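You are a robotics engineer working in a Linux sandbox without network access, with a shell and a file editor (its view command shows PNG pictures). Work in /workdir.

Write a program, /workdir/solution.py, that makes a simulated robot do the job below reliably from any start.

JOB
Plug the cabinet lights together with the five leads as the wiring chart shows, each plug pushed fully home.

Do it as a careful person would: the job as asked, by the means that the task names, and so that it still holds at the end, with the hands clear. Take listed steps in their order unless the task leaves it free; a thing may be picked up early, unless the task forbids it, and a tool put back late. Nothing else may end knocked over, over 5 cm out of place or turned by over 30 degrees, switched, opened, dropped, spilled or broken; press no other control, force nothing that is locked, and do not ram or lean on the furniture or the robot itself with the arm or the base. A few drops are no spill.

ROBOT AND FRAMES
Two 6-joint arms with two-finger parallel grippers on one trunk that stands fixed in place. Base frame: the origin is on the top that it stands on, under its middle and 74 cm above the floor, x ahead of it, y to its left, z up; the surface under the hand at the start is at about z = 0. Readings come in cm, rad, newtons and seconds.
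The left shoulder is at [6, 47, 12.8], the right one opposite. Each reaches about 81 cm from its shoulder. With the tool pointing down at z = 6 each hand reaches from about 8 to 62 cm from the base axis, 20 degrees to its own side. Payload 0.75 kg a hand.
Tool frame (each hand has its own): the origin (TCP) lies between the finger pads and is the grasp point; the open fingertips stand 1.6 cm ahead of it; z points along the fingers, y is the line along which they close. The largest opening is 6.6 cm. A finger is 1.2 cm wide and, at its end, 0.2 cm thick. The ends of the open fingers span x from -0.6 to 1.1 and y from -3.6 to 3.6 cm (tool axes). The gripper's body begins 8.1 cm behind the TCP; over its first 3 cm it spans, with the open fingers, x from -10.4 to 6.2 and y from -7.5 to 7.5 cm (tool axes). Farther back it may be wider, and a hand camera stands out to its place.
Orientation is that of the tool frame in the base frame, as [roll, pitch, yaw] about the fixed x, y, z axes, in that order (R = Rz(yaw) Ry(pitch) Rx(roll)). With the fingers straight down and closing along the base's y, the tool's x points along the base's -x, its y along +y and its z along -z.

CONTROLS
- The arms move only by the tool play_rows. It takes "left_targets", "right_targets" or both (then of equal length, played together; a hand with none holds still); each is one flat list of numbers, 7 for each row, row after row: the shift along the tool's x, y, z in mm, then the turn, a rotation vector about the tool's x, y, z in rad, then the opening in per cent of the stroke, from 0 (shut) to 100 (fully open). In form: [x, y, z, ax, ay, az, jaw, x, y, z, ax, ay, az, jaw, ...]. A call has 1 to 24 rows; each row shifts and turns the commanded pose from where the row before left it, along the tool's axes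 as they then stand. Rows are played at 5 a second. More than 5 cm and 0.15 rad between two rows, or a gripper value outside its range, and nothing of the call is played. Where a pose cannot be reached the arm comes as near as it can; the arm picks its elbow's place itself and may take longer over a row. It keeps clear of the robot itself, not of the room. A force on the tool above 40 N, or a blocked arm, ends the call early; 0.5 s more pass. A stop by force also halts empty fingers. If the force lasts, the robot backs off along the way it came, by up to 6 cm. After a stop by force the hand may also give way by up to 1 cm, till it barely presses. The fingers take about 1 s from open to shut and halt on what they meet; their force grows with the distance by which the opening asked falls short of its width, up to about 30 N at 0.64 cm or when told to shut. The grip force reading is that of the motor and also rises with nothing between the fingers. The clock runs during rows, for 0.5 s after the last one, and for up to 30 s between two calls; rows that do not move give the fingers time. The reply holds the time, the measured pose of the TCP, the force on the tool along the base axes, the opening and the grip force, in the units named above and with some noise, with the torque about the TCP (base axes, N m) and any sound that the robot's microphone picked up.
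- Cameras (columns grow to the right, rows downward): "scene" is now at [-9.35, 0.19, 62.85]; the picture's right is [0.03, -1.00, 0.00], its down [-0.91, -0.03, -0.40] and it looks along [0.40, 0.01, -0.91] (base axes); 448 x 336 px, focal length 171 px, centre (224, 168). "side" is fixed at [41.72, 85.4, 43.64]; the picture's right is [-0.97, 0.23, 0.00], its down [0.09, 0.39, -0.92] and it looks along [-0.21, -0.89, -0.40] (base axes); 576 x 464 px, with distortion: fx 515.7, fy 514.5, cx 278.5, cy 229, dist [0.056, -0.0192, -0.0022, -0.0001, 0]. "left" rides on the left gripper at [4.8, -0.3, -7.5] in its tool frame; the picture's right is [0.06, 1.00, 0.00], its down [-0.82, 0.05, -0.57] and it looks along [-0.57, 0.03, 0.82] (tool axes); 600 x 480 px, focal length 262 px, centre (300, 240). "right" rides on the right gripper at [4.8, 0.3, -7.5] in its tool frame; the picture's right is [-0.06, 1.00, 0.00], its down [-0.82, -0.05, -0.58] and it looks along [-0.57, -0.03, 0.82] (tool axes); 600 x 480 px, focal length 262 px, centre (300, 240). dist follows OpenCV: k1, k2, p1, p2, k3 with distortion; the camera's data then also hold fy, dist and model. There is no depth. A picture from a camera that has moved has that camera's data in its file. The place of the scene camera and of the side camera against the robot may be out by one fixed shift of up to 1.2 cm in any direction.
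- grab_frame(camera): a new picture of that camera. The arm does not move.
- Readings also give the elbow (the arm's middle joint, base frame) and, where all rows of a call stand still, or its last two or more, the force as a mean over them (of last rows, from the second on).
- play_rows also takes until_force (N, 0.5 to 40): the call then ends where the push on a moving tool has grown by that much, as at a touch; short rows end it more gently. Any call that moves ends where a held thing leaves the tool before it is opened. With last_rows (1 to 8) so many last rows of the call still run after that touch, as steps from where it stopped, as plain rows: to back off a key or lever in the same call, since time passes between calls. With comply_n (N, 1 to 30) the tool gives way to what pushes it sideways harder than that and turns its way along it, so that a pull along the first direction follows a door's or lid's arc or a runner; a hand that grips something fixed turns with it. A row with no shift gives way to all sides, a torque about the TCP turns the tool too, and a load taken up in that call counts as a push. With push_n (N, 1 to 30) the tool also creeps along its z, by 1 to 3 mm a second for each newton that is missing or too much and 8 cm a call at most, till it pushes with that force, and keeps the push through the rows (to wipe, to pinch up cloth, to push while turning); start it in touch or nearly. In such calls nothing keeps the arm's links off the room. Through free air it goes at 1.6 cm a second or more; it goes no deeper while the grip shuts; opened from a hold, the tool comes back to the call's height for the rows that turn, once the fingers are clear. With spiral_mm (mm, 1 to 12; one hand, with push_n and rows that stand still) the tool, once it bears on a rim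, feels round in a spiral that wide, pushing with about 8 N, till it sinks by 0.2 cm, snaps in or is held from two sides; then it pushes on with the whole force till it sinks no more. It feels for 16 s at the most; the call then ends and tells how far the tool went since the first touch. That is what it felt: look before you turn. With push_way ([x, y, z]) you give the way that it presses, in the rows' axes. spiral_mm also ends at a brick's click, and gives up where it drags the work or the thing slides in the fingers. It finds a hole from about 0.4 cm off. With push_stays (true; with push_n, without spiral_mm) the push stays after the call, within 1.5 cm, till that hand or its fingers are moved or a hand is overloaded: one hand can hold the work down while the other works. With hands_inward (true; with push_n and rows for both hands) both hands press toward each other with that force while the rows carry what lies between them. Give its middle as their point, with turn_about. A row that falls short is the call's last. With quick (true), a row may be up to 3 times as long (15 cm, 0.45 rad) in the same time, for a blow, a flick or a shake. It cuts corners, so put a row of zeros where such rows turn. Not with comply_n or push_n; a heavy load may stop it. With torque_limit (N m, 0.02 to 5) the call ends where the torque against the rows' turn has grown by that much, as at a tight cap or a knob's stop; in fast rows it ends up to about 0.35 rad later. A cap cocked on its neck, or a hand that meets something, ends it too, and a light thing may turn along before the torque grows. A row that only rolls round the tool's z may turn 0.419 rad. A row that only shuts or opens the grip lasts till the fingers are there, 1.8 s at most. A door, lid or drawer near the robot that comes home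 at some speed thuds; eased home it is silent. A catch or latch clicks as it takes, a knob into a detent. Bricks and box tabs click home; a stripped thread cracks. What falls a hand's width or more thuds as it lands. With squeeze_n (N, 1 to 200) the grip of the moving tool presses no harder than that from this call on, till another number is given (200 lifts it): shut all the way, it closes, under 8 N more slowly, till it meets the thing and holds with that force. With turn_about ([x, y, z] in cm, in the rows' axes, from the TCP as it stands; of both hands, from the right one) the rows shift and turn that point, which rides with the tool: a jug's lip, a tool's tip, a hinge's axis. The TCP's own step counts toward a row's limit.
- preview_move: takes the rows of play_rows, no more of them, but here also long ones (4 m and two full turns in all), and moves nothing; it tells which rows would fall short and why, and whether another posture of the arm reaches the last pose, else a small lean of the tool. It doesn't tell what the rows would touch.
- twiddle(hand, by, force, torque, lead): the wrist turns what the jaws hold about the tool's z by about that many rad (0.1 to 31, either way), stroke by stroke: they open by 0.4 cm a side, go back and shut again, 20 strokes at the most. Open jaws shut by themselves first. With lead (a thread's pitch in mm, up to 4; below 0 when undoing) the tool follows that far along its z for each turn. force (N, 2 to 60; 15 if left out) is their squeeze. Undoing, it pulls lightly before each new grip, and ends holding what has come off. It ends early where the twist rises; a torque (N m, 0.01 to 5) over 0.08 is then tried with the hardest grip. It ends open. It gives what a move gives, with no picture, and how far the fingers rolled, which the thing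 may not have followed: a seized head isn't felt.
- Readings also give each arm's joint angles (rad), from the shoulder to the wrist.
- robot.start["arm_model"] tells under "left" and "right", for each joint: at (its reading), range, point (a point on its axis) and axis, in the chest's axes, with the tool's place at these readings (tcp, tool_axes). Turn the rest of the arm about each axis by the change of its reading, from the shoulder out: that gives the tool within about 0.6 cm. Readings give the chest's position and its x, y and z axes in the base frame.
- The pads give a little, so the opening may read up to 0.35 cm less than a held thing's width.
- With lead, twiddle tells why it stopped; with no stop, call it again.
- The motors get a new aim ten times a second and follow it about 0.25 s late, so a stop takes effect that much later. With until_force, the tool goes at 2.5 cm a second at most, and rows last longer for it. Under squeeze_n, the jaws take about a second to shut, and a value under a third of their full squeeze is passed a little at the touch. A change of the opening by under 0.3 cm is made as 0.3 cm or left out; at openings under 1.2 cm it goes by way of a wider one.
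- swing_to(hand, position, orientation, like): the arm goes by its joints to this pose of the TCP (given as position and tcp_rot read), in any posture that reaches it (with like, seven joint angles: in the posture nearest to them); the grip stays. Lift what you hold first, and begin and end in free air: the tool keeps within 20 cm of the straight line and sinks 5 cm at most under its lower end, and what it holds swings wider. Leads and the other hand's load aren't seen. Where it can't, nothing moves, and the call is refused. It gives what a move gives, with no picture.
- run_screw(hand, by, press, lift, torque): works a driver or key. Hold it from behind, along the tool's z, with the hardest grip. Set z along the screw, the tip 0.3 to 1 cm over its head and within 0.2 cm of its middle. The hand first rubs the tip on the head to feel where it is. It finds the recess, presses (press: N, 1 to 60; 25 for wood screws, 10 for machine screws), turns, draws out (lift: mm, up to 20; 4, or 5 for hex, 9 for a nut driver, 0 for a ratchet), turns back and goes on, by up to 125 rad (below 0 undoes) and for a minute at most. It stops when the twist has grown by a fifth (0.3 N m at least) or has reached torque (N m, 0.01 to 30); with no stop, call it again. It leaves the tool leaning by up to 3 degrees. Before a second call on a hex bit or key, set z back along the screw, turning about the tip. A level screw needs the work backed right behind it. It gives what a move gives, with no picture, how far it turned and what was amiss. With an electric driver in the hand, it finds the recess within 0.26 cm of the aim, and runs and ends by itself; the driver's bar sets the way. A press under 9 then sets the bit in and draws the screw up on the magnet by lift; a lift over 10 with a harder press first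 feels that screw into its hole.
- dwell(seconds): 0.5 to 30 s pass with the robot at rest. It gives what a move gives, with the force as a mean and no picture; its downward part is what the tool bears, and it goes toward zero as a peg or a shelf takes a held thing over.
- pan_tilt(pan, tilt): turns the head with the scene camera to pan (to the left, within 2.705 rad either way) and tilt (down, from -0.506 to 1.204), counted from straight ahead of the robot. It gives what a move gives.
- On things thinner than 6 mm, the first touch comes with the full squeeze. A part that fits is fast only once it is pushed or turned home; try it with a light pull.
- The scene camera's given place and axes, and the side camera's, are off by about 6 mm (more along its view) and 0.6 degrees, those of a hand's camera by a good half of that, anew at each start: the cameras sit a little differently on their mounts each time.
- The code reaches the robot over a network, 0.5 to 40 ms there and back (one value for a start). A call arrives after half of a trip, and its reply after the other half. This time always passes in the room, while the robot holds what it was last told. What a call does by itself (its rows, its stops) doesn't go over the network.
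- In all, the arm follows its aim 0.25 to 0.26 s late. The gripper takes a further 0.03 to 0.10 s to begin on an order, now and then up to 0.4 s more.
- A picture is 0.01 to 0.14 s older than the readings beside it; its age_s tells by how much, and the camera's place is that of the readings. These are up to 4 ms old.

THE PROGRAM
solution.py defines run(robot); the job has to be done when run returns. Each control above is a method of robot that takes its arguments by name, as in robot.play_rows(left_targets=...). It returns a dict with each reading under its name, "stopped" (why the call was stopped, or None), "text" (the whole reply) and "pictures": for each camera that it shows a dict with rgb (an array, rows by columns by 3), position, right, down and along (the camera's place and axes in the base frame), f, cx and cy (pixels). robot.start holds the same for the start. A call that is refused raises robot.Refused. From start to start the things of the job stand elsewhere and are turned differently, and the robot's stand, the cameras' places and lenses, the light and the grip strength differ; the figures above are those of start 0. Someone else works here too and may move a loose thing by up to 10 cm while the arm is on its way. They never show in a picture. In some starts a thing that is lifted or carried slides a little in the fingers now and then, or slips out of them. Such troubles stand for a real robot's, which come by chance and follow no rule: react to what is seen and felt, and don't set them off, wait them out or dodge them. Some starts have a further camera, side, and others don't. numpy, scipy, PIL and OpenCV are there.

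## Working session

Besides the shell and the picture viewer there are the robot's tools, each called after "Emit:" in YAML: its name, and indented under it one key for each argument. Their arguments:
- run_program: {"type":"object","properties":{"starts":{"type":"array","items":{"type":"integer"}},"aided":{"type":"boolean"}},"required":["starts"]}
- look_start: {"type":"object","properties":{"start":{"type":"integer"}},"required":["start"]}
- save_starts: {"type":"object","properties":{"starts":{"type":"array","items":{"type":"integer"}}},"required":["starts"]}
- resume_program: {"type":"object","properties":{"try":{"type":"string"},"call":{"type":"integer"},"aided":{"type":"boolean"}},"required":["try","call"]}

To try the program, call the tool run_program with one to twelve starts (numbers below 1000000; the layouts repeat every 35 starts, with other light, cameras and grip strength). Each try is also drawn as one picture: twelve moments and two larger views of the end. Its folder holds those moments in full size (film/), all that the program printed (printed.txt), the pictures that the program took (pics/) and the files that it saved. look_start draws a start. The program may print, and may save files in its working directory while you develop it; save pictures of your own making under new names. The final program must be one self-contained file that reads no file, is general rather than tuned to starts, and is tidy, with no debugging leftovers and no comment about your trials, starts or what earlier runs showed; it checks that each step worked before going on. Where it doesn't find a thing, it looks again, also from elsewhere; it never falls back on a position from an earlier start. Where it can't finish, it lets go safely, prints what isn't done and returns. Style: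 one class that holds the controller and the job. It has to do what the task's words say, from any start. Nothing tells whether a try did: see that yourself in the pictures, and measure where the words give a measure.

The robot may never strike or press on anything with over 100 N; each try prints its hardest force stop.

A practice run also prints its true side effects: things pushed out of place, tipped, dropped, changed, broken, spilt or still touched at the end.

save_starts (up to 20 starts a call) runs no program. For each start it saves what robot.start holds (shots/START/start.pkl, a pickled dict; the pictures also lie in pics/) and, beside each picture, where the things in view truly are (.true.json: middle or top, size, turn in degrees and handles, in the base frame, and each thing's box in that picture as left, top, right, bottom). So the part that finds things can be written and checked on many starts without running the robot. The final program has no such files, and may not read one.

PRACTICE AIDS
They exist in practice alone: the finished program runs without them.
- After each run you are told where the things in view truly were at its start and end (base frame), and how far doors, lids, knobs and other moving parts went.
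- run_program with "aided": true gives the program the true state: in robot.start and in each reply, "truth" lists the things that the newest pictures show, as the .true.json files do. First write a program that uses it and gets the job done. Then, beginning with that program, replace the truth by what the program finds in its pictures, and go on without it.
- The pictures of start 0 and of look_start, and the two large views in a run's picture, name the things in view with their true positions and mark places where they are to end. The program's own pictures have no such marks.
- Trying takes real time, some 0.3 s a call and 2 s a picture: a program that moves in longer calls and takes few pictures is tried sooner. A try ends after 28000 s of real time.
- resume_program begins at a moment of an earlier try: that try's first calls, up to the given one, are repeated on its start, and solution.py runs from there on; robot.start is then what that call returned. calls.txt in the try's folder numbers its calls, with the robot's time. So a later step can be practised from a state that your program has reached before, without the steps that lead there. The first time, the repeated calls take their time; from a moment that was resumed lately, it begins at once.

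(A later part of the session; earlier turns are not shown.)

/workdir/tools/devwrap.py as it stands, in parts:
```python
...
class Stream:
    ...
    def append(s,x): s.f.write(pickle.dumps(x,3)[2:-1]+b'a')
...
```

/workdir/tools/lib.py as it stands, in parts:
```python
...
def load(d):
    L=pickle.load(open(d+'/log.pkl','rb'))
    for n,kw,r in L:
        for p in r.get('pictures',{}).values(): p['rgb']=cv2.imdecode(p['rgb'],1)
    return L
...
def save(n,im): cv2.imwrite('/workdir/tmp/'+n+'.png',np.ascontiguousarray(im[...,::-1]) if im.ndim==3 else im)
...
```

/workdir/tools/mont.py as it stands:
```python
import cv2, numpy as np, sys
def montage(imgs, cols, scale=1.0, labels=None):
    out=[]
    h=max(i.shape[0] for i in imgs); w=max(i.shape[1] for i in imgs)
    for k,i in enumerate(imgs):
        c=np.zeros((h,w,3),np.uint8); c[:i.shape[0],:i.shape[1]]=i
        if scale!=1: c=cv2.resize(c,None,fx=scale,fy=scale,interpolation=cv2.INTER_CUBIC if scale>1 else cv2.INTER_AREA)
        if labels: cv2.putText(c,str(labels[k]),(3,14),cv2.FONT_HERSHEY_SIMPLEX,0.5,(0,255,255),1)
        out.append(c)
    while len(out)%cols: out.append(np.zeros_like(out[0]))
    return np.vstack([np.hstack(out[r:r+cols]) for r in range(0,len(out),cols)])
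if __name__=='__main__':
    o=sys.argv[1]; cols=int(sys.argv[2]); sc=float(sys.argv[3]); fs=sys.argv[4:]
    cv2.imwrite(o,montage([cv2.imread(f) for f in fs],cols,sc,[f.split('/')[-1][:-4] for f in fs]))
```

Emit:
run_program:
  starts: [130,131,132,133,134,135,136,137,138,140]
  aided: false

```text
start 130: the program ran to its end; ended at 1495 s after 1299 calls; force stops 0; side effects: none; picture: runs/034_start130/film.png
truly, at the start (base frame, cm): red lead middle [13.3, 4.5, 0.4]; red plug middle [20.7, 15.2, 0.7], turned -126.0 degrees; red plug middle [6.0, -6.4, 0.6], turned 111.0 degrees; yellow lead middle [31.5, -25.3, 0.3]; yellow plug middle [32.0, -12.3, 0.6], turned -85.0 degrees; yellow plug middle [31.1, -38.4, 0.6], turned -91.0 degrees; white lead middle [20.3, -26.8, 0.2]; white plug middle [16.0, -7.2, 0.6], turned -73.0 degrees; white plug middle [24.5, -46.4, 0.6], turned -81.0 degrees; white lead middle [17.2, 6.2, 0.2]; white plug middle [15.1, 26.2, 0.6], turned -83.0 degrees; white plug middle [19.1, -13.7, 0.6], turned -89.0 degrees; white lead middle [28.0, 5.5, 0.2]; white plug middle [28.5, 25.6, 0.6], turned -88.0 degrees; white plug middle [27.5, -14.5, 0.6], turned -94.0 degrees; wiring chart middle [61.7, -10.6, 13.3], turned -88.0 degrees
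truly, at the end (base frame, cm): red lead middle [26.6, 15.5, 2.0]; red plug middle [33.7, 12.5, 3.4], turned 128.0 degrees; red plug middle [33.7, 18.0, 3.4], turned -32.0 degrees; yellow lead middle [28.0, 7.7, 1.9]; yellow plug middle [33.7, 8.5, 3.4], turned 93.0 degrees; yellow plug middle [33.7, 3.5, 3.4], turned -92.0 degrees; white lead middle [23.6, -8.1, 1.6]; white plug middle [33.7, -0.5, 3.4], turned 91.0 degrees; white plug middle [33.7, -15.5, 3.5], turned 12.0 degrees; white lead middle [24.0, -14.5, 1.6]; white plug middle [33.7, -4.5, 3.4], turned -179.0 degrees; white plug middle [33.7, -23.5, 3.5], turned 21.0 degrees; white lead middle [24.8, -20.1, 1.5]; white plug middle [33.7, -8.5, 3.4], turned 43.0 degrees; white plug middle [33.6, -31.5, 3.5], turned 8.0 degrees

start 131: the program ran to its end; ended at 1559 s after 1326 calls; force stops 0; side effects: none; picture: runs/034_start131/film.png
truly, at the start (base frame, cm): red lead middle [13.2, 18.4, 0.3]; red plug middle [10.1, 31.1, 0.6], turned -65.0 degrees; red plug middle [16.3, 5.7, 0.6], turned -74.0 degrees; yellow lead middle [26.3, -23.2, 0.3]; yellow plug middle [25.5, -10.2, 0.6], turned -79.0 degrees; yellow plug middle [27.3, -36.3, 0.6], turned -85.0 degrees; white lead middle [20.0, -11.8, 0.2]; white plug middle [23.7, 7.9, 0.6], turned -95.0 degrees; white plug middle [16.3, -31.5, 0.6], turned -104.0 degrees; white lead middle [21.4, 10.3, 0.2]; white plug middle [24.0, 30.2, 0.6], turned -94.0 degrees; white plug middle [18.8, -9.6, 0.6], turned -102.0 degrees; white lead middle [28.5, 11.3, 0.2]; white plug middle [28.0, 31.4, 0.6], turned -86.0 degrees; white plug middle [28.9, -8.8, 0.6], turned -91.0 degrees; wiring chart middle [58.2, 7.4, 13.3],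 turned -84.0 degrees
truly, at the end (base frame, cm): red lead middle [26.5, 19.9, 2.3]; red plug middle [33.7, 17.5, 3.5], turned 167.0 degrees; red plug middle [33.7, 23.0, 3.4], turned -10.0 degrees; yellow lead middle [27.2, 11.3, 2.0]; yellow plug middle [33.7, 8.5, 3.4], turned 84.0 degrees; yellow plug middle [33.7, 13.5, 3.5], turned -1.0 degrees; white lead middle [23.6, -2.8, 1.6]; white plug middle [33.7, -10.5, 3.4], turned -131.0 degrees; white plug middle [33.7, 4.5, 3.4], turned -83.0 degrees; white lead middle [24.8, -14.8, 1.6]; white plug middle [33.7, -3.5, 3.4], turned 37.0 degrees; white plug middle [33.7, -26.5, 3.5], turned 20.0 degrees; white lead middle [23.9, -8.9, 1.9]; white plug middle [33.7, -18.5, 3.4], turned -158.0 degrees; white plug middle [33.7, 0.5, 3.4], turned -108.0 degrees; thirty-two amp breaker middle [20.5, -74.7, 3.9], turned -90.0 degrees

start 132: the program ran to its end; ended at 1405 s after 1215 calls; force stops 0; side effects: none; picture: runs/034_start132/film.png
truly, at the start (base frame, cm): red lead middle [10.6, 14.9, 0.3]; red plug middle [11.7, 28.0, 0.6], turned -83.0 degrees; red plug middle [9.6, 1.9, 0.6], turned -92.0 degrees; yellow lead middle [20.3, -19.8, 0.3]; yellow plug middle [16.5, -7.3, 0.6], turned -66.0 degrees; yellow plug middle [24.2, -32.3, 0.6], turned -72.0 degrees; white lead middle [24.7, -20.0, 0.2]; white plug middle [21.9, -0.1, 0.6], turned -77.0 degrees; white plug middle [27.6, -39.9, 0.6], turned -85.0 degrees; white lead middle [28.9, 19.4, 0.2]; white plug middle [30.7, 39.4, 0.6], turned -92.0 degrees; white plug middle [27.1, -0.6, 0.6], turned -100.0 degrees; white lead middle [29.9, -1.6, 0.2]; white plug middle [31.1, 18.5, 0.6], turned -90.0 degrees; white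 plug middle [28.7, -21.6, 0.6], turned -96.0 degrees; wiring chart middle [58.2, 0.6, 13.3], turned -96.0 degrees
truly, at the end (base frame, cm): red lead middle [26.6, 20.0, 1.9]; red plug middle [33.7, 23.0, 3.4], turned 143.0 degrees; red plug middle [33.7, 17.5, 3.4], turned -90.0 degrees; yellow lead middle [26.6, 11.1, 1.9]; yellow plug middle [33.7, 8.5, 3.4], turned 88.0 degrees; yellow plug middle [33.7, 13.5, 3.4], turned -94.0 degrees; white lead middle [23.5, -3.1, 1.5]; white plug middle [33.7, -10.5, 3.4], turned 139.0 degrees; white plug middle [33.7, 4.5, 3.4], turned -97.0 degrees; white lead middle [24.2, -8.6, 1.3]; white plug middle [33.7, -18.5, 3.4], turned 94.0 degrees; white plug middle [33.7, 0.5, 3.4], turned -51.0 degrees; white lead middle [24.8, -15.2, 1.4]; white plug middle [33.7, -26.5, 3.5], turned 172.0 degrees; white plug middle [33.7, -3.5, 3.4], turned -84.0 degrees; thirty-two amp breaker middle [20.5, -74.7, 3.9], turned -90.0 degrees

start 133: the program ran to its end; ended at 1425 s after 1255 calls; force stops 0; side effects: none; picture: runs/034_start133/film.png
truly, at the start (base frame, cm): red lead middle [13.8, 16.2, 0.3]; red plug middle [17.3, 28.9, 0.6], turned -94.0 degrees; red plug middle [10.4, 3.6, 0.6], turned -103.0 degrees; yellow lead middle [25.6, -17.9, 0.3]; yellow plug middle [25.6, -4.9, 0.6], turned -83.0 degrees; yellow plug middle [25.8, -31.0, 0.6], turned -89.0 degrees; white lead middle [16.4, -15.4, 0.2]; white plug middle [19.4, 4.4, 0.6], turned -93.0 degrees; white plug middle [13.5, -35.3, 0.6], turned -102.0 degrees; white lead middle [30.2, 26.9, 0.2]; white plug middle [36.1, 46.0, 0.6], turned -103.0 degrees; white plug middle [24.2, 7.7, 0.6], turned 88.0 degrees; white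 lead middle [27.3, 1.6, 0.3]; white plug middle [21.7, 20.5, 0.6], turned -59.0 degrees; white plug middle [28.6, -18.3, 0.6], turned -86.0 degrees; wiring chart middle [61.0, 17.7, 13.3], turned -92.0 degrees
truly, at the end (base frame, cm): red lead middle [26.6, 25.4, 1.9]; red plug middle [33.7, 28.0, 3.5], turned 164.0 degrees; red plug middle [33.7, 22.5, 3.4], turned -18.0 degrees; yellow lead middle [28.2, 18.5, 2.3]; yellow plug middle [33.7, 13.5, 3.4], turned 90.0 degrees; yellow plug middle [33.7, 18.5, 3.5], turned -3.0 degrees; white lead middle [23.9, -3.9, 1.6]; white plug middle [33.7, -13.5, 3.4], turned -85.0 degrees; white plug middle [33.7, 5.5, 3.4], turned -155.0 degrees; white lead middle [23.5, 1.7, 1.6]; white plug middle [33.7, -5.5, 3.4], turned -57.0 degrees; white plug middle [33.7, 9.5, 3.4], turned -174.0 degrees; white lead middle [24.7, -10.1, 1.8]; white plug middle [33.6, -21.5, 3.5], turned -167.0 degrees; white plug middle [33.7, 1.5, 3.4], turned 28.0 degrees; thirty-two amp breaker middle [20.5, -69.7, 3.9], turned -90.0 degrees

start 134: the program ran to its end; ended at 1462 s after 1274 calls; force stops 0; side effects: none; picture: runs/034_start134/film.png
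truly, at the start (base frame, cm): red lead middle [15.0, 7.0, 0.3]; red plug middle [19.9, 19.1, 0.6], turned -100.0 degrees; red plug middle [10.0, -5.1, 0.6], turned -112.0 degrees; yellow lead middle [21.4, -18.9, 0.3]; yellow plug middle [18.4, -6.2, 0.6], turned -67.0 degrees; yellow plug middle [25.5, -31.3, 0.6], turned -73.0 degrees; white lead middle [16.1, -11.6, 0.3]; white plug middle [13.8, 8.3, 0.6], turned -83.0 degrees; white plug middle [18.3, -31.6, 0.6], turned -90.0 degrees; white lead middle [27.4, 6.6, 0.2]; white plug middle [31.2, 26.3, 0.6], turned -98.0 degrees; white plug middle [23.6, -13.1, 0.6], turned -105.0 degrees; white lead middle [30.9, -10.2, 0.2]; white plug middle [29.8, 9.9, 0.6], turned -84.0 degrees; white plug middle [31.9, -30.2, 0.6], turned -90.0 degrees; wiring chart middle [60.7, -12.9, 13.3], turned -91.0 degrees
truly, at the end (base frame, cm): red lead middle [27.8, 15.5, 1.6]; red plug middle [33.7, 12.5, 3.4], turned 85.0 degrees; red plug middle [33.7, 18.0, 3.4], turned -73.0 degrees; yellow lead middle [26.7, 6.3, 2.0]; yellow plug middle [33.7, 8.5, 3.4], turned 85.0 degrees; yellow plug middle [33.7, 3.5, 3.4], turned -23.0 degrees; white lead middle [23.5, -8.0, 1.5]; white plug middle [33.7, -15.5, 3.4], turned 164.0 degrees; white plug middle [33.7, -0.5, 3.5], turned -48.0 degrees; white lead middle [24.1, -14.4, 1.5]; white plug middle [33.7, -4.5, 3.4], turned 86.0 degrees; white plug middle [33.7, -23.5, 3.5], turned 4.0 degrees; white lead middle [24.8, -20.4, 1.6]; white plug middle [33.7, -8.5, 3.4], turned 87.0 degrees; white plug middle [33.6, -31.5, 3.5], turned 15.0 degrees

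start 135: the program ran to its end; ended at 1461 s after 1278 calls; force stops 0; side effects: none; picture: runs/034_start135/film.png
truly, at the start (base frame, cm): red lead middle [12.5, 21.2, 0.3]; red plug middle [12.8, 34.3, 0.6], turned -80.0 degrees; red plug middle [12.2, 8.2, 0.6], turned -89.0 degrees; yellow lead middle [24.4, -20.9, 0.3]; yellow plug middle [18.7, -9.1, 0.6], turned -58.0 degrees; yellow plug middle [30.2, -32.6, 0.6], turned -66.0 degrees; white lead middle [16.8, -9.3, 0.2]; white plug middle [19.7, 10.5, 0.6], turned -85.0 degrees; white plug middle [14.6, -29.3, 0.6], turned -99.0 degrees; white lead middle [20.8, 22.6, 0.2]; white plug middle [18.1, 42.5, 0.6], turned -79.0 degrees; white plug middle [23.5, 2.7, 0.6], turned -87.0 degrees; white lead middle [27.9, 6.6, 0.2]; white plug middle [27.9, 26.7, 0.6], turned -87.0 degrees; white plug middle [27.8, -13.5, 0.6], turned -93.0 degrees; wiring chart middle [56.8, -9.1, 13.3], turned -95.0 degrees
truly, at the end (base frame, cm): red lead middle [26.6, 20.0, 2.0]; red plug middle [33.7, 17.5, 3.5], turned 162.0 degrees; red plug middle [33.7, 23.0, 3.4], turned -26.0 degrees; yellow lead middle [27.8, 11.9, 1.7]; yellow plug middle [33.7, 8.5, 3.4], turned 120.0 degrees; yellow plug middle [33.7, 13.5, 3.5], turned -29.0 degrees; white lead middle [23.6, -3.0, 1.5]; white plug middle [33.7, 4.5, 3.4], turned 92.0 degrees; white plug middle [33.7, -10.5, 3.4], turned 7.0 degrees; white lead middle [24.1, -9.5, 1.4]; white plug middle [33.7, -18.5, 3.4], turned -162.0 degrees; white plug middle [33.7, 0.5, 3.4], turned -55.0 degrees; white lead middle [24.8, -15.1, 1.4]; white plug middle [33.6, -26.5, 3.5], turned -168.0 degrees; white plug middle [33.7, -3.5, 3.4],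 turned 97.0 degrees; thirty-two amp breaker middle [20.5, -74.7, 3.9], turned -90.0 degrees

start 136: the program ran to its end; ended at 1620 s after 1361 calls; force stops 0; side effects: none; picture: runs/034_start136/film.png
truly, at the start (base frame, cm): red lead middle [12.9, 21.8, 0.3]; red plug middle [15.1, 34.7, 0.6], turned -88.0 degrees; red plug middle [10.7, 9.0, 0.6], turned -97.0 degrees; yellow lead middle [21.2, -21.2, 0.4]; yellow plug middle [26.5, -9.3, 0.6], turned -117.0 degrees; yellow plug middle [17.3, -33.7, 0.6], turned 92.0 degrees; white lead middle [22.0, -19.4, 0.2]; white plug middle [21.0, 0.6, 0.6], turned -78.0 degrees; white plug middle [23.0, -39.4, 0.6], turned -92.0 degrees; white lead middle [32.1, 27.5, 0.3]; white plug middle [35.3, 47.1, 0.6], turned -95.0 degrees; white plug middle [26.1, 8.5, 0.7], turned -114.0 degrees; white lead middle [28.5, 5.6, 0.2]; white plug middle [29.2, 25.7, 0.6], turned -83.0 degrees; white plug middle [27.5, -14.4, 0.6], turned -93.0 degrees; wiring chart middle [57.8, 10.3, 13.3], turned -89.0 degrees
truly, at the end (base frame, cm): red lead middle [26.5, 19.9, 2.2]; red plug middle [33.7, 17.5, 3.4], turned 94.0 degrees; red plug middle [33.7, 23.0, 3.5], turned -21.0 degrees; yellow lead middle [27.5, 8.9, 2.3]; yellow plug middle [33.7, 13.5, 3.5], turned 159.0 degrees; yellow plug middle [33.7, 8.5, 3.4], turned -95.0 degrees; white lead middle [24.1, -9.4, 1.5]; white plug middle [33.7, 0.5, 3.4], turned 66.0 degrees; white plug middle [33.6, -18.5, 3.5], turned 14.0 degrees; white lead middle [26.3, -4.2, 1.6]; white plug middle [33.7, 4.5, 3.4], turned 86.0 degrees; white plug middle [33.7, -10.5, 3.4], turned 120.0 degrees; white lead middle [24.8, -15.3, 1.4]; white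 plug middle [33.7, -26.5, 3.4], turned -162.0 degrees; white plug middle [33.7, -3.5, 3.4], turned 102.0 degrees; thirty-two amp breaker middle [20.5, -74.7, 3.9], turned -90.0 degrees

start 137: the program ran to its end; ended at 1516 s after 1313 calls; force stops 0; side effects: none; picture: runs/034_start137/film.png
truly, at the start (base frame, cm): red lead middle [8.3, 12.7, 0.3]; red plug middle [3.0, 24.6, 0.6], turned -55.0 degrees; red plug middle [13.6, 0.7, 0.6], turned -64.0 degrees; yellow lead middle [25.2, -24.2, 0.3]; yellow plug middle [23.6, -11.2, 0.6], turned -76.0 degrees; yellow plug middle [26.9, -37.1, 0.6], turned -82.0 degrees; white lead middle [18.2, -12.0, 0.2]; white plug middle [20.9, 7.9, 0.6], turned -93.0 degrees; white plug middle [15.5, -31.9, 0.6], turned -101.0 degrees; white lead middle [27.3, 20.3, 0.2]; white plug middle [28.3, 40.4, 0.6], turned -90.0 degrees; white plug middle [26.4, 0.3, 0.6], turned -97.0 degrees; white lead middle [30.0, -7.0, 0.2]; white plug middle [28.8, 13.0, 0.6], turned -84.0 degrees; white plug middle [31.1, -27.0, 0.6], turned -89.0 degrees; wiring chart middle [58.7, -4.4, 13.3], turned -96.0 degrees
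truly, at the end (base frame, cm): red lead middle [26.5, 20.0, 2.1]; red plug middle [33.7, 23.0, 3.4], turned 147.0 degrees; red plug middle [33.7, 17.5, 3.4], turned -35.0 degrees; yellow lead middle [27.8, 12.2, 1.7]; yellow plug middle [33.7, 8.5, 3.4], turned 53.0 degrees; yellow plug middle [33.7, 13.5, 3.5], turned -14.0 degrees; white lead middle [23.6, -3.0, 1.5]; white plug middle [33.7, 4.5, 3.4], turned 47.0 degrees; white plug middle [33.7, -10.5, 3.4], turned -104.0 degrees; white lead middle [24.2, -9.7, 1.5]; white plug middle [33.7, -18.5, 3.5], turned -170.0 degrees; white plug middle [33.7, 0.5, 3.4], turned 0.0 degrees; white lead middle [24.7, -15.2, 1.6]; white plug middle [33.7, -3.5, 3.4], turned 104.0 degrees; white plug middle [33.6, -26.5, 3.5], turned 8.0 degrees; thirty-two amp breaker middle [20.5, -74.7, 3.9], turned -90.0 degrees

start 138: the program ran to its end; ended at 1421 s after 1209 calls; force stops 0; side effects: none; picture: runs/034_start138/film.png
truly, at the start (base frame, cm): red lead middle [16.3, 21.1, 0.3]; red plug middle [21.6, 33.0, 0.6], turned -102.0 degrees; red plug middle [11.1, 9.1, 0.6], turned -111.0 degrees; yellow lead middle [20.1, -19.1, 0.4]; yellow plug middle [15.2, -7.0, 0.6], turned -30.0 degrees; yellow plug middle [25.4, -31.0, 0.6], turned -67.0 degrees; white lead middle [22.2, -21.7, 0.3]; white plug middle [21.8, -2.0, 0.6], turned -73.0 degrees; white plug middle [21.7, -41.4, 0.6], turned -96.0 degrees; white lead middle [29.0, 11.5, 0.2]; white plug middle [29.2, 31.5, 0.6], turned -84.0 degrees; white plug middle [28.5, -8.6, 0.6], turned -99.0 degrees; white lead middle [26.0, 3.3, 0.3]; white plug middle [33.3, 21.9, 0.6], turned -111.0 degrees; white plug middle [22.2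, -16.1, 0.6], turned -107.0 degrees; wiring chart middle [59.6, 8.5, 13.3], turned -86.0 degrees
truly, at the end (base frame, cm): red lead middle [26.5, 19.9, 2.1]; red plug middle [33.7, 17.5, 3.4], turned -83.0 degrees; red plug middle [33.7, 23.0, 3.4], turned -44.0 degrees; yellow lead middle [27.8, 12.4, 1.8]; yellow plug middle [33.7, 8.5, 3.4], turned -15.0 degrees; yellow plug middle [33.7, 13.5, 3.4], turned 59.0 degrees; white lead middle [24.6, -15.1, 1.8]; white plug middle [33.7, -26.5, 3.4], turned -148.0 degrees; white plug middle [33.7, -3.5, 3.4], turned 95.0 degrees; white lead middle [23.7, -3.8, 1.5]; white plug middle [33.7, 4.5, 3.4], turned 35.0 degrees; white plug middle [33.7, -10.5, 3.4], turned 93.0 degrees; white lead middle [24.1, -9.3, 1.4]; white plug middle [33.7, -18.5, 3.4], turned -76.0 degrees; white plug middle [33.7, 0.5, 3.4], turned 97.0 degrees; thirty-two amp breaker middle [20.5, -74.7, 3.9], turned -90.0 degrees

start 140: the program ran to its end; ended at 1411 s after 1225 calls; force stops 0; side effects: none; picture: runs/034_start140/film.png
truly, at the start (base frame, cm): red lead middle [17.3, 19.4, 0.3]; red plug middle [12.0, 31.3, 0.6], turned -55.0 degrees; red plug middle [22.7, 7.4, 0.6], turned -80.0 degrees; yellow lead middle [15.0, -19.7, 0.3]; yellow plug middle [13.0, -6.8, 0.6], turned -70.0 degrees; yellow plug middle [17.5, -32.5, 0.6], turned -75.0 degrees; white lead middle [16.2, -7.6, 0.3]; white plug middle [18.5, 12.2, 0.6], turned -93.0 degrees; white plug middle [9.6, -26.2, 0.6], turned -118.0 degrees; white lead middle [24.1, 21.1, 0.2]; white plug middle [24.4, 41.1, 0.6], turned -88.0 degrees; white plug middle [23.8, 1.0, 0.6], turned -89.0 degrees; white lead middle [30.2, -0.2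, 0.2]; white plug middle [30.6, 19.9, 0.6], turned -88.0 degrees; white plug middle [29.7, -20.3, 0.6], turned -94.0 degrees; wiring chart middle [58.2, -3.7, 13.3], turned -96.0 degrees
truly, at the end (base frame, cm): red lead middle [26.5, 20.0, 2.2]; red plug middle [33.7, 17.5, 3.4], turned 109.0 degrees; red plug middle [33.7, 23.0, 3.4], turned -91.0 degrees; yellow lead middle [27.7, 12.0, 1.7]; yellow plug middle [33.7, 8.6, 3.4], turned 105.0 degrees; yellow plug middle [33.6, 13.5, 3.5], turned 4.0 degrees; white lead middle [23.6, -3.1, 1.5]; white plug middle [33.7, 4.5, 3.4], turned 95.0 degrees; white plug middle [33.7, -10.5, 3.4], turned -51.0 degrees; white lead middle [24.1, -9.4, 1.4]; white plug middle [33.7, -18.5, 3.4], turned -80.0 degrees; white plug middle [33.6, 0.6, 3.4], turned 4.0 degrees; white lead middle [28.9, -14.6, 2.6]; white plug middle [33.7, -26.5, 3.5], turned -178.0 degrees; white plug middle [33.7, -3.5, 3.4], turned -96.0 degrees; thirty-two amp breaker middle [20.5, -74.7, 3.9], turned -90.0 degrees
```

```bash
cd /workdir; for d in runs/034_start*; do echo "== $d: $(wc -c < $d/printed.txt) bytes"; cat $d/printed.txt | head -5; done; ls runs/034_start140 runs/034_start140/film; head -5 runs/034_start140/calls.txt | cut -c1-250; cat tmp/hist.py
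```

```text
== runs/034_start130: 0 bytes
== runs/034_start131: 0 bytes
== runs/034_start132: 0 bytes
== runs/034_start133: 0 bytes
== runs/034_start134: 0 bytes
== runs/034_start135: 0 bytes
== runs/034_start136: 0 bytes
== runs/034_start137: 0 bytes
== runs/034_start138: 0 bytes
== runs/034_start140: 0 bytes
runs/034_start140:
calls.txt
film
film.png
pics
printed.txt
solution.py

runs/034_start140/film:
00_0s.png
01_37s.png
02_105s.png
03_168s.png
04_238s.png
05_344s.png
06_481s.png
07_668s.png
08_870s.png
09_1070s.png
10_1250s.png
11_1411s.png
1 0.8 s swing_to
2 1.5 s swing_to
3 3.8 s play_rows
4 4.5 s swing_to
5 5.7 s play_rows
# the survey picture from above the right half of the rail, after each move
from lib import *
import json,os,re
d=sys.argv[1]; a,b=int(sys.argv[2]),int(sys.argv[3]); want=np.array(eval(sys.argv[4]))
F=sorted((int(os.path.basename(f).split('_')[0]),f) for f in glob.glob(d+'/pics/*right*.json') if 'true' not in f)
ims=[]
for c,f in F:
    j=json.load(open(f)); p=np.array(j['position'])
    if a<=c<=b and np.linalg.norm((p-want)*[1,.6,1])<3.5:
        im=cv2.imread(f[:-4]+'png')[0:330,0:520][::-1,::-1]; im=np.uint8(255*(im/255)**.8).copy(); cv2.putText(im,str(c),(2,14),0,.5,(0,255,255)); ims.append(im[...,::-1])
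print(len(ims)); ims=ims[-12:]; ims+=[0*ims[0]]*(-len(ims)%3); save('a',np.vstack([np.hstack(ims[k:k+3]) for k in range(0,len(ims),3)]))
```

View /workdir/runs/034_start140/film.png

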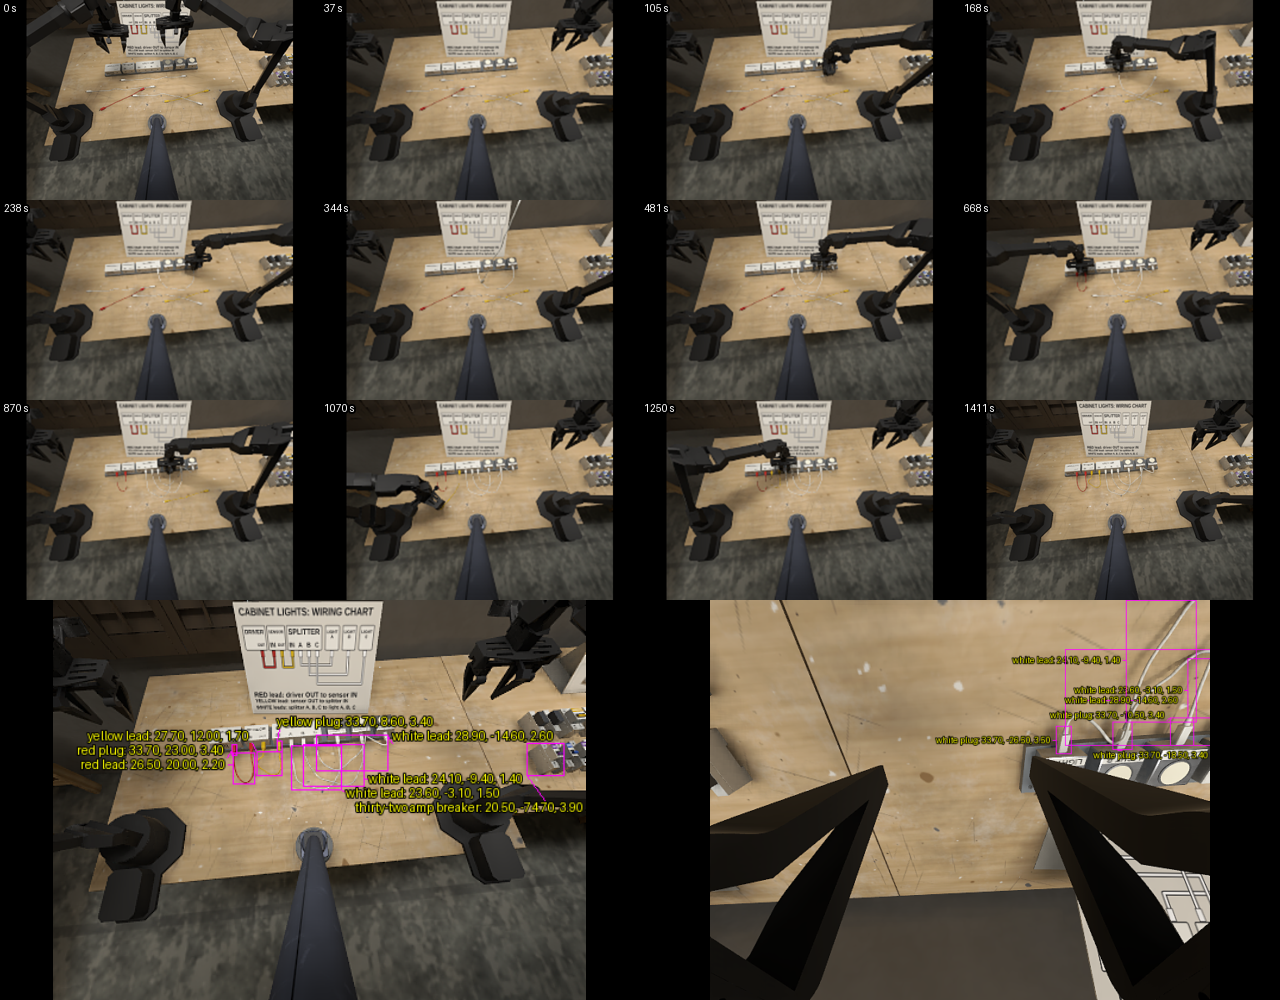

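```bash
cd /workdir && cat tools/pics.py; cat tmp/seat.py; cat > tmp/ends.py <<'E'
from lib import *
import json,os
def shots(d,hand):
    return sorted((int(os.path.basename(f).split('_')[0]),f) for f in glob.glob(d+f'/pics/*{hand}*.json') if 'true' not in f)
ims=[]
for d in sorted(glob.glob('runs/034_start*')):
    row=[]
    for hand,want in (('left',[27,9,27.5]),('right',[27,-9,27.5])):
        S=[(c,f,np.array(json.load(open(f))['position'])) for c,f in shots(d,hand)]
        near=[(c,f) for c,f,p in S if np.linalg.norm((p-want)*[1,.6,1])<3.5]
        print(d,hand,len(near),[c for c,f in near])
        im=cv2.imread(near[-1][1][:-4]+'png')[60:330,60:540][::-1,::-1]
        im=np.uint8(255*(im/255)**.8).copy(); cv2.putText(im,d[-3:]+' '+hand,(2,14),0,.5,(0,255,255)); row.append(im[...,::-1])
    ims.append(np.hstack(row))
save('a',np.vstack(ims[:5])); save('b',np.vstack(ims[5:]))
E
./py tmp/ends.py
```

```text
# usage: pics.py RUN_DIR [first last] : lists the low pictures of a run without a log, and draws those at the rail
from lib import *
import json,os,re
d=sys.argv[1]; a,b=(int(sys.argv[2]),int(sys.argv[3])) if len(sys.argv)>2 else (62,9999)
F=sorted((int(os.path.basename(f).split('_')[0]),f) for f in glob.glob(d+'/pics/*.json') if re.search('left|right',os.path.basename(f)) and 'true' not in f)
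out=[];ims=[];last=None
for c,f in F:
    j=json.load(open(f)); p=np.array(j['position']); al=np.array(j['along'])
    if a<=c<=b and p[2]<19.5:
        kind='A' if p[2]<14 else 'g'
        if kind=='A' or last!='g': out.append('%s%s%d(%.0f,%.0f)'%('\n' if kind=='g' else '',kind,c,*(p+al*(p[2]-(3.45 if kind=='A' else .6))/-al[2])[:2]))
        if kind=='A':
            im=cv2.imread(f[:-4]+'png')[130:400,180:420]; im=np.uint8(255*(im/255)**.7).copy(); cv2.putText(im,str(c),(2,12),0,.45,(0,255,255)); ims.append(im[...,::-1])
        last=kind
    else: last=None
print(' '.join(out))
ims+=[0*ims[0]]*(-len(ims)%8); save('a',np.vstack([np.hstack(ims[k:k+8]) for k in range(0,len(ims),8)]))
# crops of the last hand pictures that show a place
from lib import *
import json,os,re
d=sys.argv[1]; at=np.array(eval(sys.argv[2])); a,b=int(sys.argv[3]),int(sys.argv[4])
F=sorted((int(os.path.basename(f).split('_')[0]),f) for f in glob.glob(d+'/pics/*.json') if re.search('left|right',os.path.basename(f)) and 'true' not in f)
ims=[]
for c,f in F:
    if not a<=c<=b: continue
    j=json.load(open(f)); p=at-np.array(j['position']); z=p@j['along']
    u,v=j['cx']+j['f']*(p@j['right'])/z,j['cy']+j['f']*(p@j['down'])/z
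    if z>0 and 45<u<555 and 45<v<435 and np.linalg.norm(p)<30:
        im=cv2.imread(f[:-4]+'png')[int(v)-45:int(v)+45,int(u)-45:int(u)+45]
        im=cv2.resize(np.uint8(255*(im/255)**.7),None,fx=3,fy=3,interpolation=cv2.INTER_CUBIC); cv2.putText(im,str(c),(2,12),0,.45,(0,255,255)); ims.append(im[...,::-1])
ims=ims[-12:]; ims+=[0*ims[0]]*(-len(ims)%6); save('a',np.vstack([np.hstack(ims[k:k+6]) for k in range(0,len(ims),6)]))
runs/034_start130 left 13 [7, 174, 266, 352, 440, 521, 606, 709, 824, 912, 1018, 1106, 1347]
runs/034_start130 right 13 [42, 159, 251, 366, 455, 506, 620, 723, 809, 898, 1004, 1092, 1333]
runs/034_start131 left 13 [7, 178, 268, 374, 463, 547, 636, 715, 817, 936, 1048, 1137, 1376]
runs/034_start131 right 13 [43, 162, 253, 359, 448, 561, 651, 701, 832, 950, 1034, 1122, 1362]
runs/034_start132 left 12 [7, 157, 250, 372, 458, 568, 653, 732, 821, 938, 1024, 1262]
runs/034_start132 right 12 [42, 172, 265, 357, 444, 554, 639, 746, 835, 924, 1010, 1248]
runs/034_start133 left 12 [7, 149, 244, 344, 443, 586, 657, 776, 863, 968, 1053, 1303]
runs/034_start133 right 12 [42, 164, 259, 358, 458, 572, 671, 762, 849, 982, 1067, 1289]
runs/034_start134 left 12 [7, 175, 277, 397, 486, 570, 670, 787, 876, 979, 1072, 1321]
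runs/034_start134 right 12 [42, 190, 292, 383, 472, 584, 684, 772, 862, 965, 1057, 1307]
runs/034_start135 left 12 [7, 181, 287, 427, 510, 617, 704, 782, 878, 994, 1082, 1326]
runs/034_start135 right 12 [42, 196, 302, 413, 496, 602, 690, 796, 893, 979, 1068, 1312]
runs/034_start136 left 15 [7, 161, 256, 376, 464, 574, 657, 746, 797, 834, 889, 990, 1069, 1157, 1414]
runs/034_start136 right 15 [43, 176, 271, 362, 450, 560, 643, 760, 782, 819, 875, 976, 1083, 1171, 1399]
runs/034_start137 left 13 [7, 174, 268, 378, 463, 551, 638, 755, 838, 902, 1004, 1107, 1362]
runs/034_start137 right 13 [42, 159, 254, 363, 449, 565, 652, 741, 823, 888, 1018, 1121, 1347]
runs/034_start138 left 12 [7, 169, 246, 364, 450, 531, 617, 719, 819, 933, 1017, 1257]
runs/034_start138 right 12 [42, 154, 261, 350, 436, 545, 632, 733, 833, 919, 1002, 1242]
runs/034_start140 left 12 [7, 174, 265, 373, 461, 545, 629, 745, 829, 917, 1018, 1272]
runs/034_start140 right 12 [42, 159, 250, 358, 447, 559, 644, 730, 815, 931, 1032, 1257]
```

View /workdir/tmp/a.png

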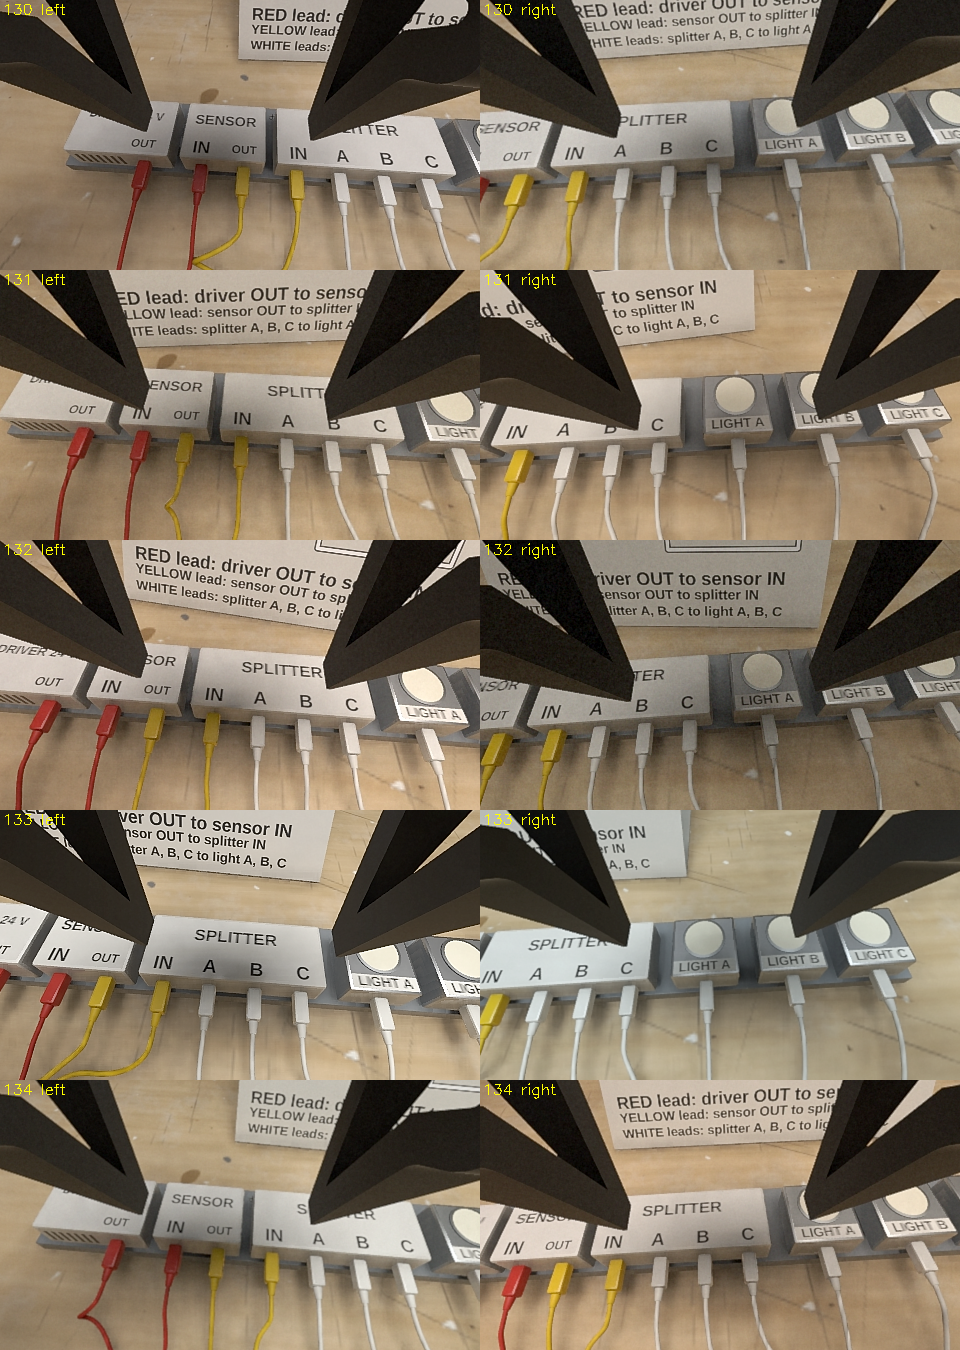

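View /workdir/tmp/b.png

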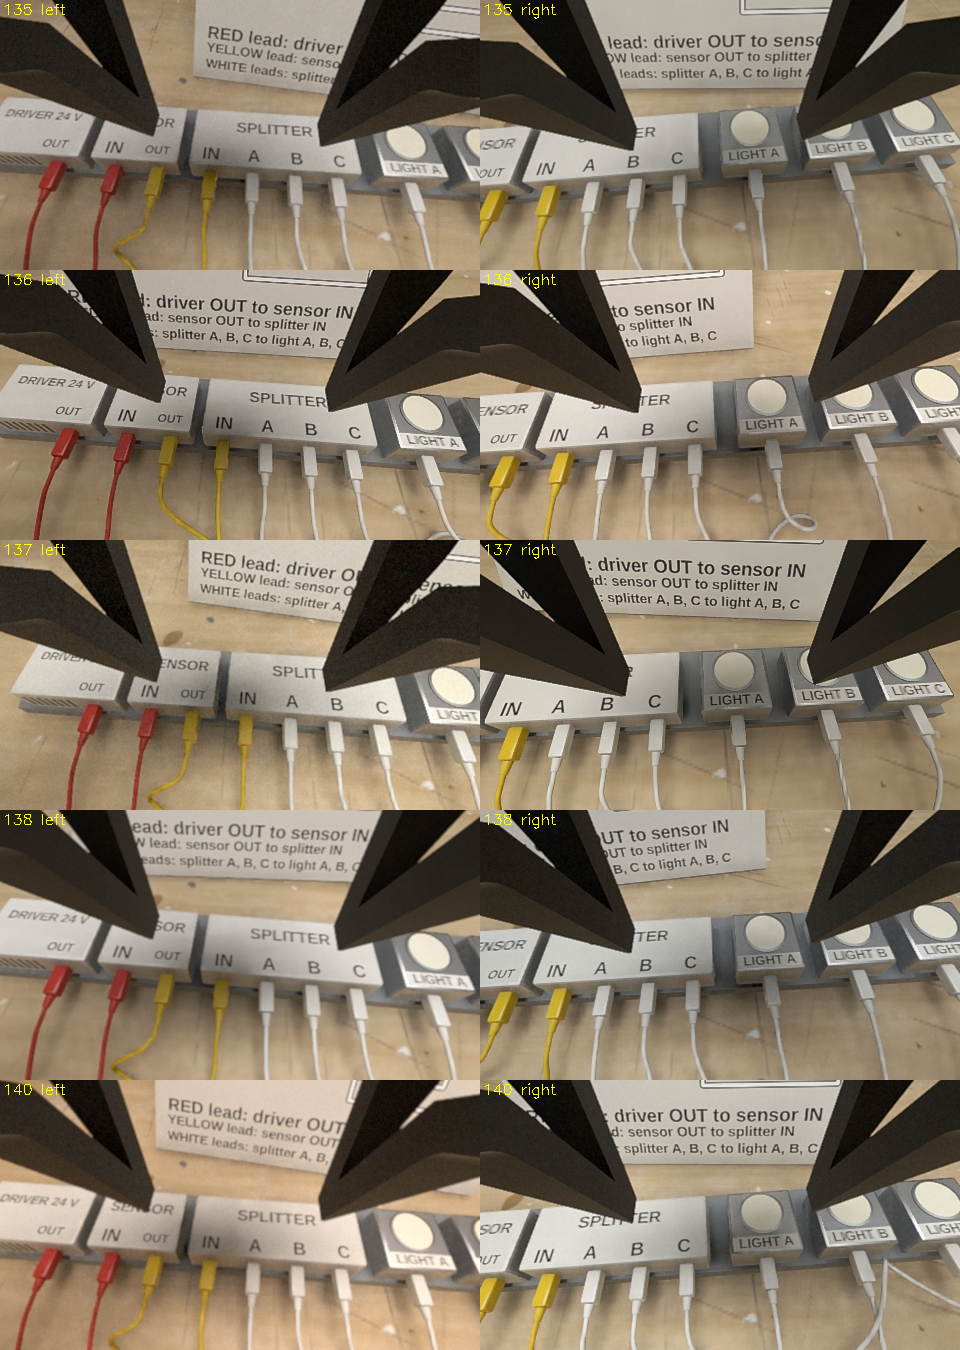

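```bash
cd /workdir && cmp solution.py runs/034_start140/solution.py && echo same; for s in 130 131 137 136; do echo "== $s"; ./py tools/pics.py runs/034_start$s 62 1180; done; sed -n '745,890p' runs/034_start136/calls.txt | awk '{printf "%s:%s:%s ", $1,$2,substr($4,1,4)} END{print ""}'
```

```text
same
== 130

g64(26,-9) A117(33,-31) 
g190(38,-2) A213(33,-8) 
g280(30,19) A313(33,13) 
g381(31,36) A402(33,18) 
g469(25,-45) 
g534(36,0) A566(33,4) 
g637(10,24) A669(33,9) 
g737(13,-21) A774(33,-23) 
g838(25,7) A858(33,-4) 
g927(20,2) A965(32,-0) 
g1032(17,-32) A1053(32,-15)
== 131

g62(50,4) A122(33,0) 
g193(24,-33) A214(33,-19) 
g283(14,-18) A320(33,-27) 
g389(27,3) A409(33,-4) 
g476(14,-3) A507(33,23) 
g577(13,0) A597(32,18) 
g664(31,-2) 
g728(25,5) A760(33,9) 
g848(6,28) A879(33,14) A964(21,-41) 
g966(15,-42) A998(33,4) 
g1062(18,-29) A1083(33,-11)
== 137

g64(26,-9) A119(33,-26) 
g190(21,-9) A215(33,-3) 
g284(20,-6) A324(32,1) 
g393(20,-32) A414(32,-18) 
g480(-5,29) A512(33,23) 
g580(16,-2) A601(32,18) 
g666(33,20) A668(24,18) A704(33,5) 
g769(17,-28) A790(33,-10) 
g852(29,-3) 
g916(26,4) A947(33,8) 
g1035(9,28) A1067(33,14)
== 136

g62(51,4) A80(23,-2) 
g82(30,-3) A117(33,14) 
g192(29,39) A217(33,9) 
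g286(20,-21) A323(32,-3) 
g392(21,-32) A412(33,-26) 
g479(27,8) A519(32,1) 
g589(16,-32) A609(32,-18) 
g671(42,52) A710(33,5) 
g774(13,-12) 
g811(13,-12) 
g906(2,-20) A935(32,-10) 
g1003(16,1) A1031(32,23) 
g1098(13,-0) A1118(32,18)
745:906.7:play 746:906.8:grab 747:908.1:play 748:908.2:grab 749:910.0:play 750:910.0:grab 751:911.2:play 752:911.2:grab 753:912.6:play 754:912.6:grab 755:927.1:play 756:931.3:play 757:932.7:play 758:932.7:grab 759:934.3:play 760:934.3:grab 761:935.7:play 762:935.7:grab 763:940.6:play 764:941.3:swin 765:944.3:play 766:944.3:grab 767:945.7:play 768:945.7:grab 769:947.1:play 770:947.1:grab 771:949.1:play 772:949.1:grab 773:950.3:play 774:950.3:grab 775:951.6:play 776:951.7:grab 777:953.2:play 778:954.0:swin 779:956.6:play 780:956.7:grab 781:958.0:play 782:958.1:grab 783:959.2:play 784:959.3:grab 785:961.2:play 786:961.3:grab 787:962.4:play 788:962.5:grab 789:963.8:play 790:963.9:grab 791:975.6:play 792:981.0:play 793:981.9:play 794:983.7:play 795:984.4:play 796:985.1:play 797:985.9:play 798:986.6:play 799:987.8:play 800:989.0:play 801:990.1:play 802:991.4:play 803:992.4:play 804:993.5:play 805:994.5:play 806:995.4:play 807:996.4:play 808:997.3:play 809:998.3:play 810:999.2:play 811:1000.2:play 812:1001.3:play 813:1003.5:play 814:1004.6:play 815:1006.2:play 816:1007.7:play 817:1008.9:play 818:1009.7:swin 819:1011.6:play 820:1011.6:grab 821:1013.0:play 822:1013.0:grab 823:1014.4:play 824:1014.5:grab 825:1016.2:play 826:1016.3:grab 827:1017.4:play 828:1017.5:grab 829:1018.8:play 830:1018.9:grab 831:1020.2:play 832:1021.0:swin 833:1023.4:play 834:1023.4:grab 835:1024.8:play 836:1024.8:grab 837:1026.2:play 838:1026.2:grab 839:1028.2:play 840:1028.2:grab 841:1029.4:play 842:1029.4:grab 843:1030.8:play 844:1030.8:grab 845:1044.3:play 846:1049.8:play 847:1055.1:play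 848:1056.7:play 849:1058.0:play 850:1058.0:grab 851:1059.4:play 852:1059.5:grab 853:1063.4:play 854:1064.2:play 855:1064.9:play 856:1065.8:play 857:1066.5:play 858:1067.9:play 859:1069.1:play 860:1070.2:play 861:1071.6:play 862:1072.8:play 863:1073.7:play 864:1075.0:play 865:1075.9:play 866:1077.1:play 867:1078.2:play 868:1079.3:play 869:1080.2:play 870:1081.2:play 871:1082.1:play 872:1083.2:play 873:1084.2:play 874:1085.2:play 875:1086.1:play 876:1087.0:play 877:1088.0:play 878:1090.2:play 879:1090.2:grab 880:1091.0:play 881:1091.7:play 882:1092.4:play 883:1093.2:play 884:1094.0:play 885:1094.7:play 886:1095.4:play 887:1096.2:play 888:1097.0:play 889:1097.8:play 890:1098.5:play 
```

```bash
cd /workdir && grep -n "def take\b" -A62 solution.py | cut -c1-140; grep -n "def lay_down" -A22 solution.py | cut -c1-140
```

```text
1062:    def take(self, move):
1063-        """Takes hold of a lead as planned. Gives a plug's pose in the tool's frame, or None if it has no hold."""
1064-        hand, name, held = move.hand, move.plug.socket, self.usual_hold()
1065-        self.park(self.other(hand))
1066-        if not name and not move.along:
1067-            return self.take_plug(move)
1068-        if not name:
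1069-            return held if self.reach_for(hand, move.grip, CORD_WIDTHS) else None
1070-        roll = self.plugging[hand, name][1]
1071-        if not self.reach_for(hand, self.at_socket(self.socket(name), held, roll, 0.9), PLUG_WIDTHS):
1072-            return None
1073-        if not self.pull_out(hand, name, held, roll):
1074-            self.let_go(hand)
1075-            return None
1076-        return held
1077-
1078-    def within_reach(self, hand, places):
1079-        """The nearest places over which the hand can be held high, clear of the camera's post."""
1080-        shoulder = self.arms[hand].points[0][:2]
1081-        out = np.maximum(places, [17, -np.inf]) - shoulder
1082-        far = np.linalg.norm(out, axis=-1, keepdims=True)
1083-        return shoulder + out * np.clip(far, 24, 51) / far
1084-
1085-    def hoist(self, move, goal):
1086-        """Lifts a loose lead clear of the others and lays it out from its landing place to the goal."""
1087-        hand, start, height = move.hand, self.tool(move.hand), CORDS[move.lead.colour] - move.along + 10
1088-        place, yaw = self.within_reach(hand, start[:2, 3]), self.heading(goal @ DOWN)
1089-        wrist = np.clip(self.wrap(self.heading(start @ DOWN) - self.bearing(hand, start[:2, 3])), -2.4, 2.4)
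1090-        lifted = self.tool_pose(*place, height, 0, 0, self.bearing(hand, place) + wrist)
1091-        landing = self.within_reach(hand, move.landing + HANG * self.way(yaw - move.turn))
1092-        over = self.tool_pose(*landing, height, 0, 0, yaw)
1093-        descent = [self.raised(over, height - 6)]
1094-        if move.socket:
1095-            # Slack buckles any way it likes, so the hand swings out and along before it comes down by much.
1096-            out = self.within_reach(hand, 0.35 * landing + 0.65 * goal[:2, 3] - BOW * height * self.way(yaw))
1097-            descent.append(self.tool_pose(*out, 0.65 * height, 0, 0, yaw))
1098-        return (self.glide(hand, self.frame([0, 0, 2.5]) @ start, lifted, step=1.2, rows=3)
1099-                and self.glide(hand, over, step=1.5, rows=6) and self.play(hand, [], hold=10)
1100-                and self.glide(hand, *descent, self.raised(goal, CARRY_HEIGHT), step=1.2, rows=6))
1101-
1102-    def drag(self, move, goal):
1103-        """Lifts the loose end of a lead that is plugged in, giving its cord slack, and brings it over the goal."""
1104-        hand, start = move.hand, self.tool(move.hand)
1105-        back = np.r_[move.partner.at + 3 * BOOT * self.way(move.partner.yaw) - start[:2, 3], 0]
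1106-        lifted = self.raised(self.frame(back * 3 / max(np.linalg.norm(back), 3)) @ start, CARRY_HEIGHT)
1107-        if self.posture(hand, lifted) is None or self.room(lifted, OPENING) < 0.2:
1108-            lifted = self.raised(start, CARRY_HEIGHT)
1109-        return (self.glide(hand, self.frame([0, 0, 2.5]) @ start, lifted, step=1.0, rows=3)
1110-                and self.travel(hand, self.raised(goal, CARRY_HEIGHT), step=1.5, rows=2))
1111-
1112-    def carry(self, move, goal):
1113-        """Brings what is held over the goal. Puts it back if the cord is caught."""
1114-        hand, start, width = move.hand, self.tool(move.hand), self.state[move.hand + "_width"]
1115-        arrived = self.drag(move, goal) if move.landing is None else self.hoist(move, goal)
1116-        if arrived and self.state[hand + "_width"] > 0.6 * width:
1117-            return True
1118-        if self.holding(hand) and self.travel(hand, self.raised(start, CARRY_HEIGHT), step=1.5):
1119-            self.glide(hand, self.frame([0, 0, 0.4]) @ start, step=1.0)
1120-        self.put_down(hand)
1121-        return False
1122-
1123-    def lay_down(self, move):
1124-        """Carries what is held to its place on the table, and lets go of it. Tells whether it got there."""
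1123:    def lay_down(self, move):
1124-        """Carries what is held to its place on the table, and lets go of it. Tells whether it got there."""
1125-        if not self.carry(move, move.goal):
1126-            return False
1127-        self.glide(move.hand, move.goal, step=1.0)
1128-        self.let_go(move.hand)
1129-        return True
1130-
1131-    # ------------------------------------------------------------------ plugging in
1132-
1133-    def pin(self, hand, mouth, held):
1134-        """Where the held pin's tip is, seen from a socket's mouth."""
1135-        return self.apply(np.linalg.inv(mouth) @ self.tool(hand) @ held, [PIN, 0, 0])
1136-
1137-    def press(self, hand, mouth, held, roll):
1138-        """Steers the pin up to the socket and pushes for as long as it gives way. Tells whether it snapped home."""
1139-        snaps, depths = self.snaps, []
1140-        for depth, gain in RUN_UP:
1141-            aside = (1 - gain) * self.pin(hand, mouth, held) * [0, 1, 1]
1142-            self.edge_on(hand, self.at_socket(mouth @ self.frame(aside), held, roll, depth))
1143-            if self.pin(hand, mouth, held)[0] < depth - 0.45:
1144-                break
1145-        for force in np.arange(0, FULL_PUSH - 1, PUSH_STEP):
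```

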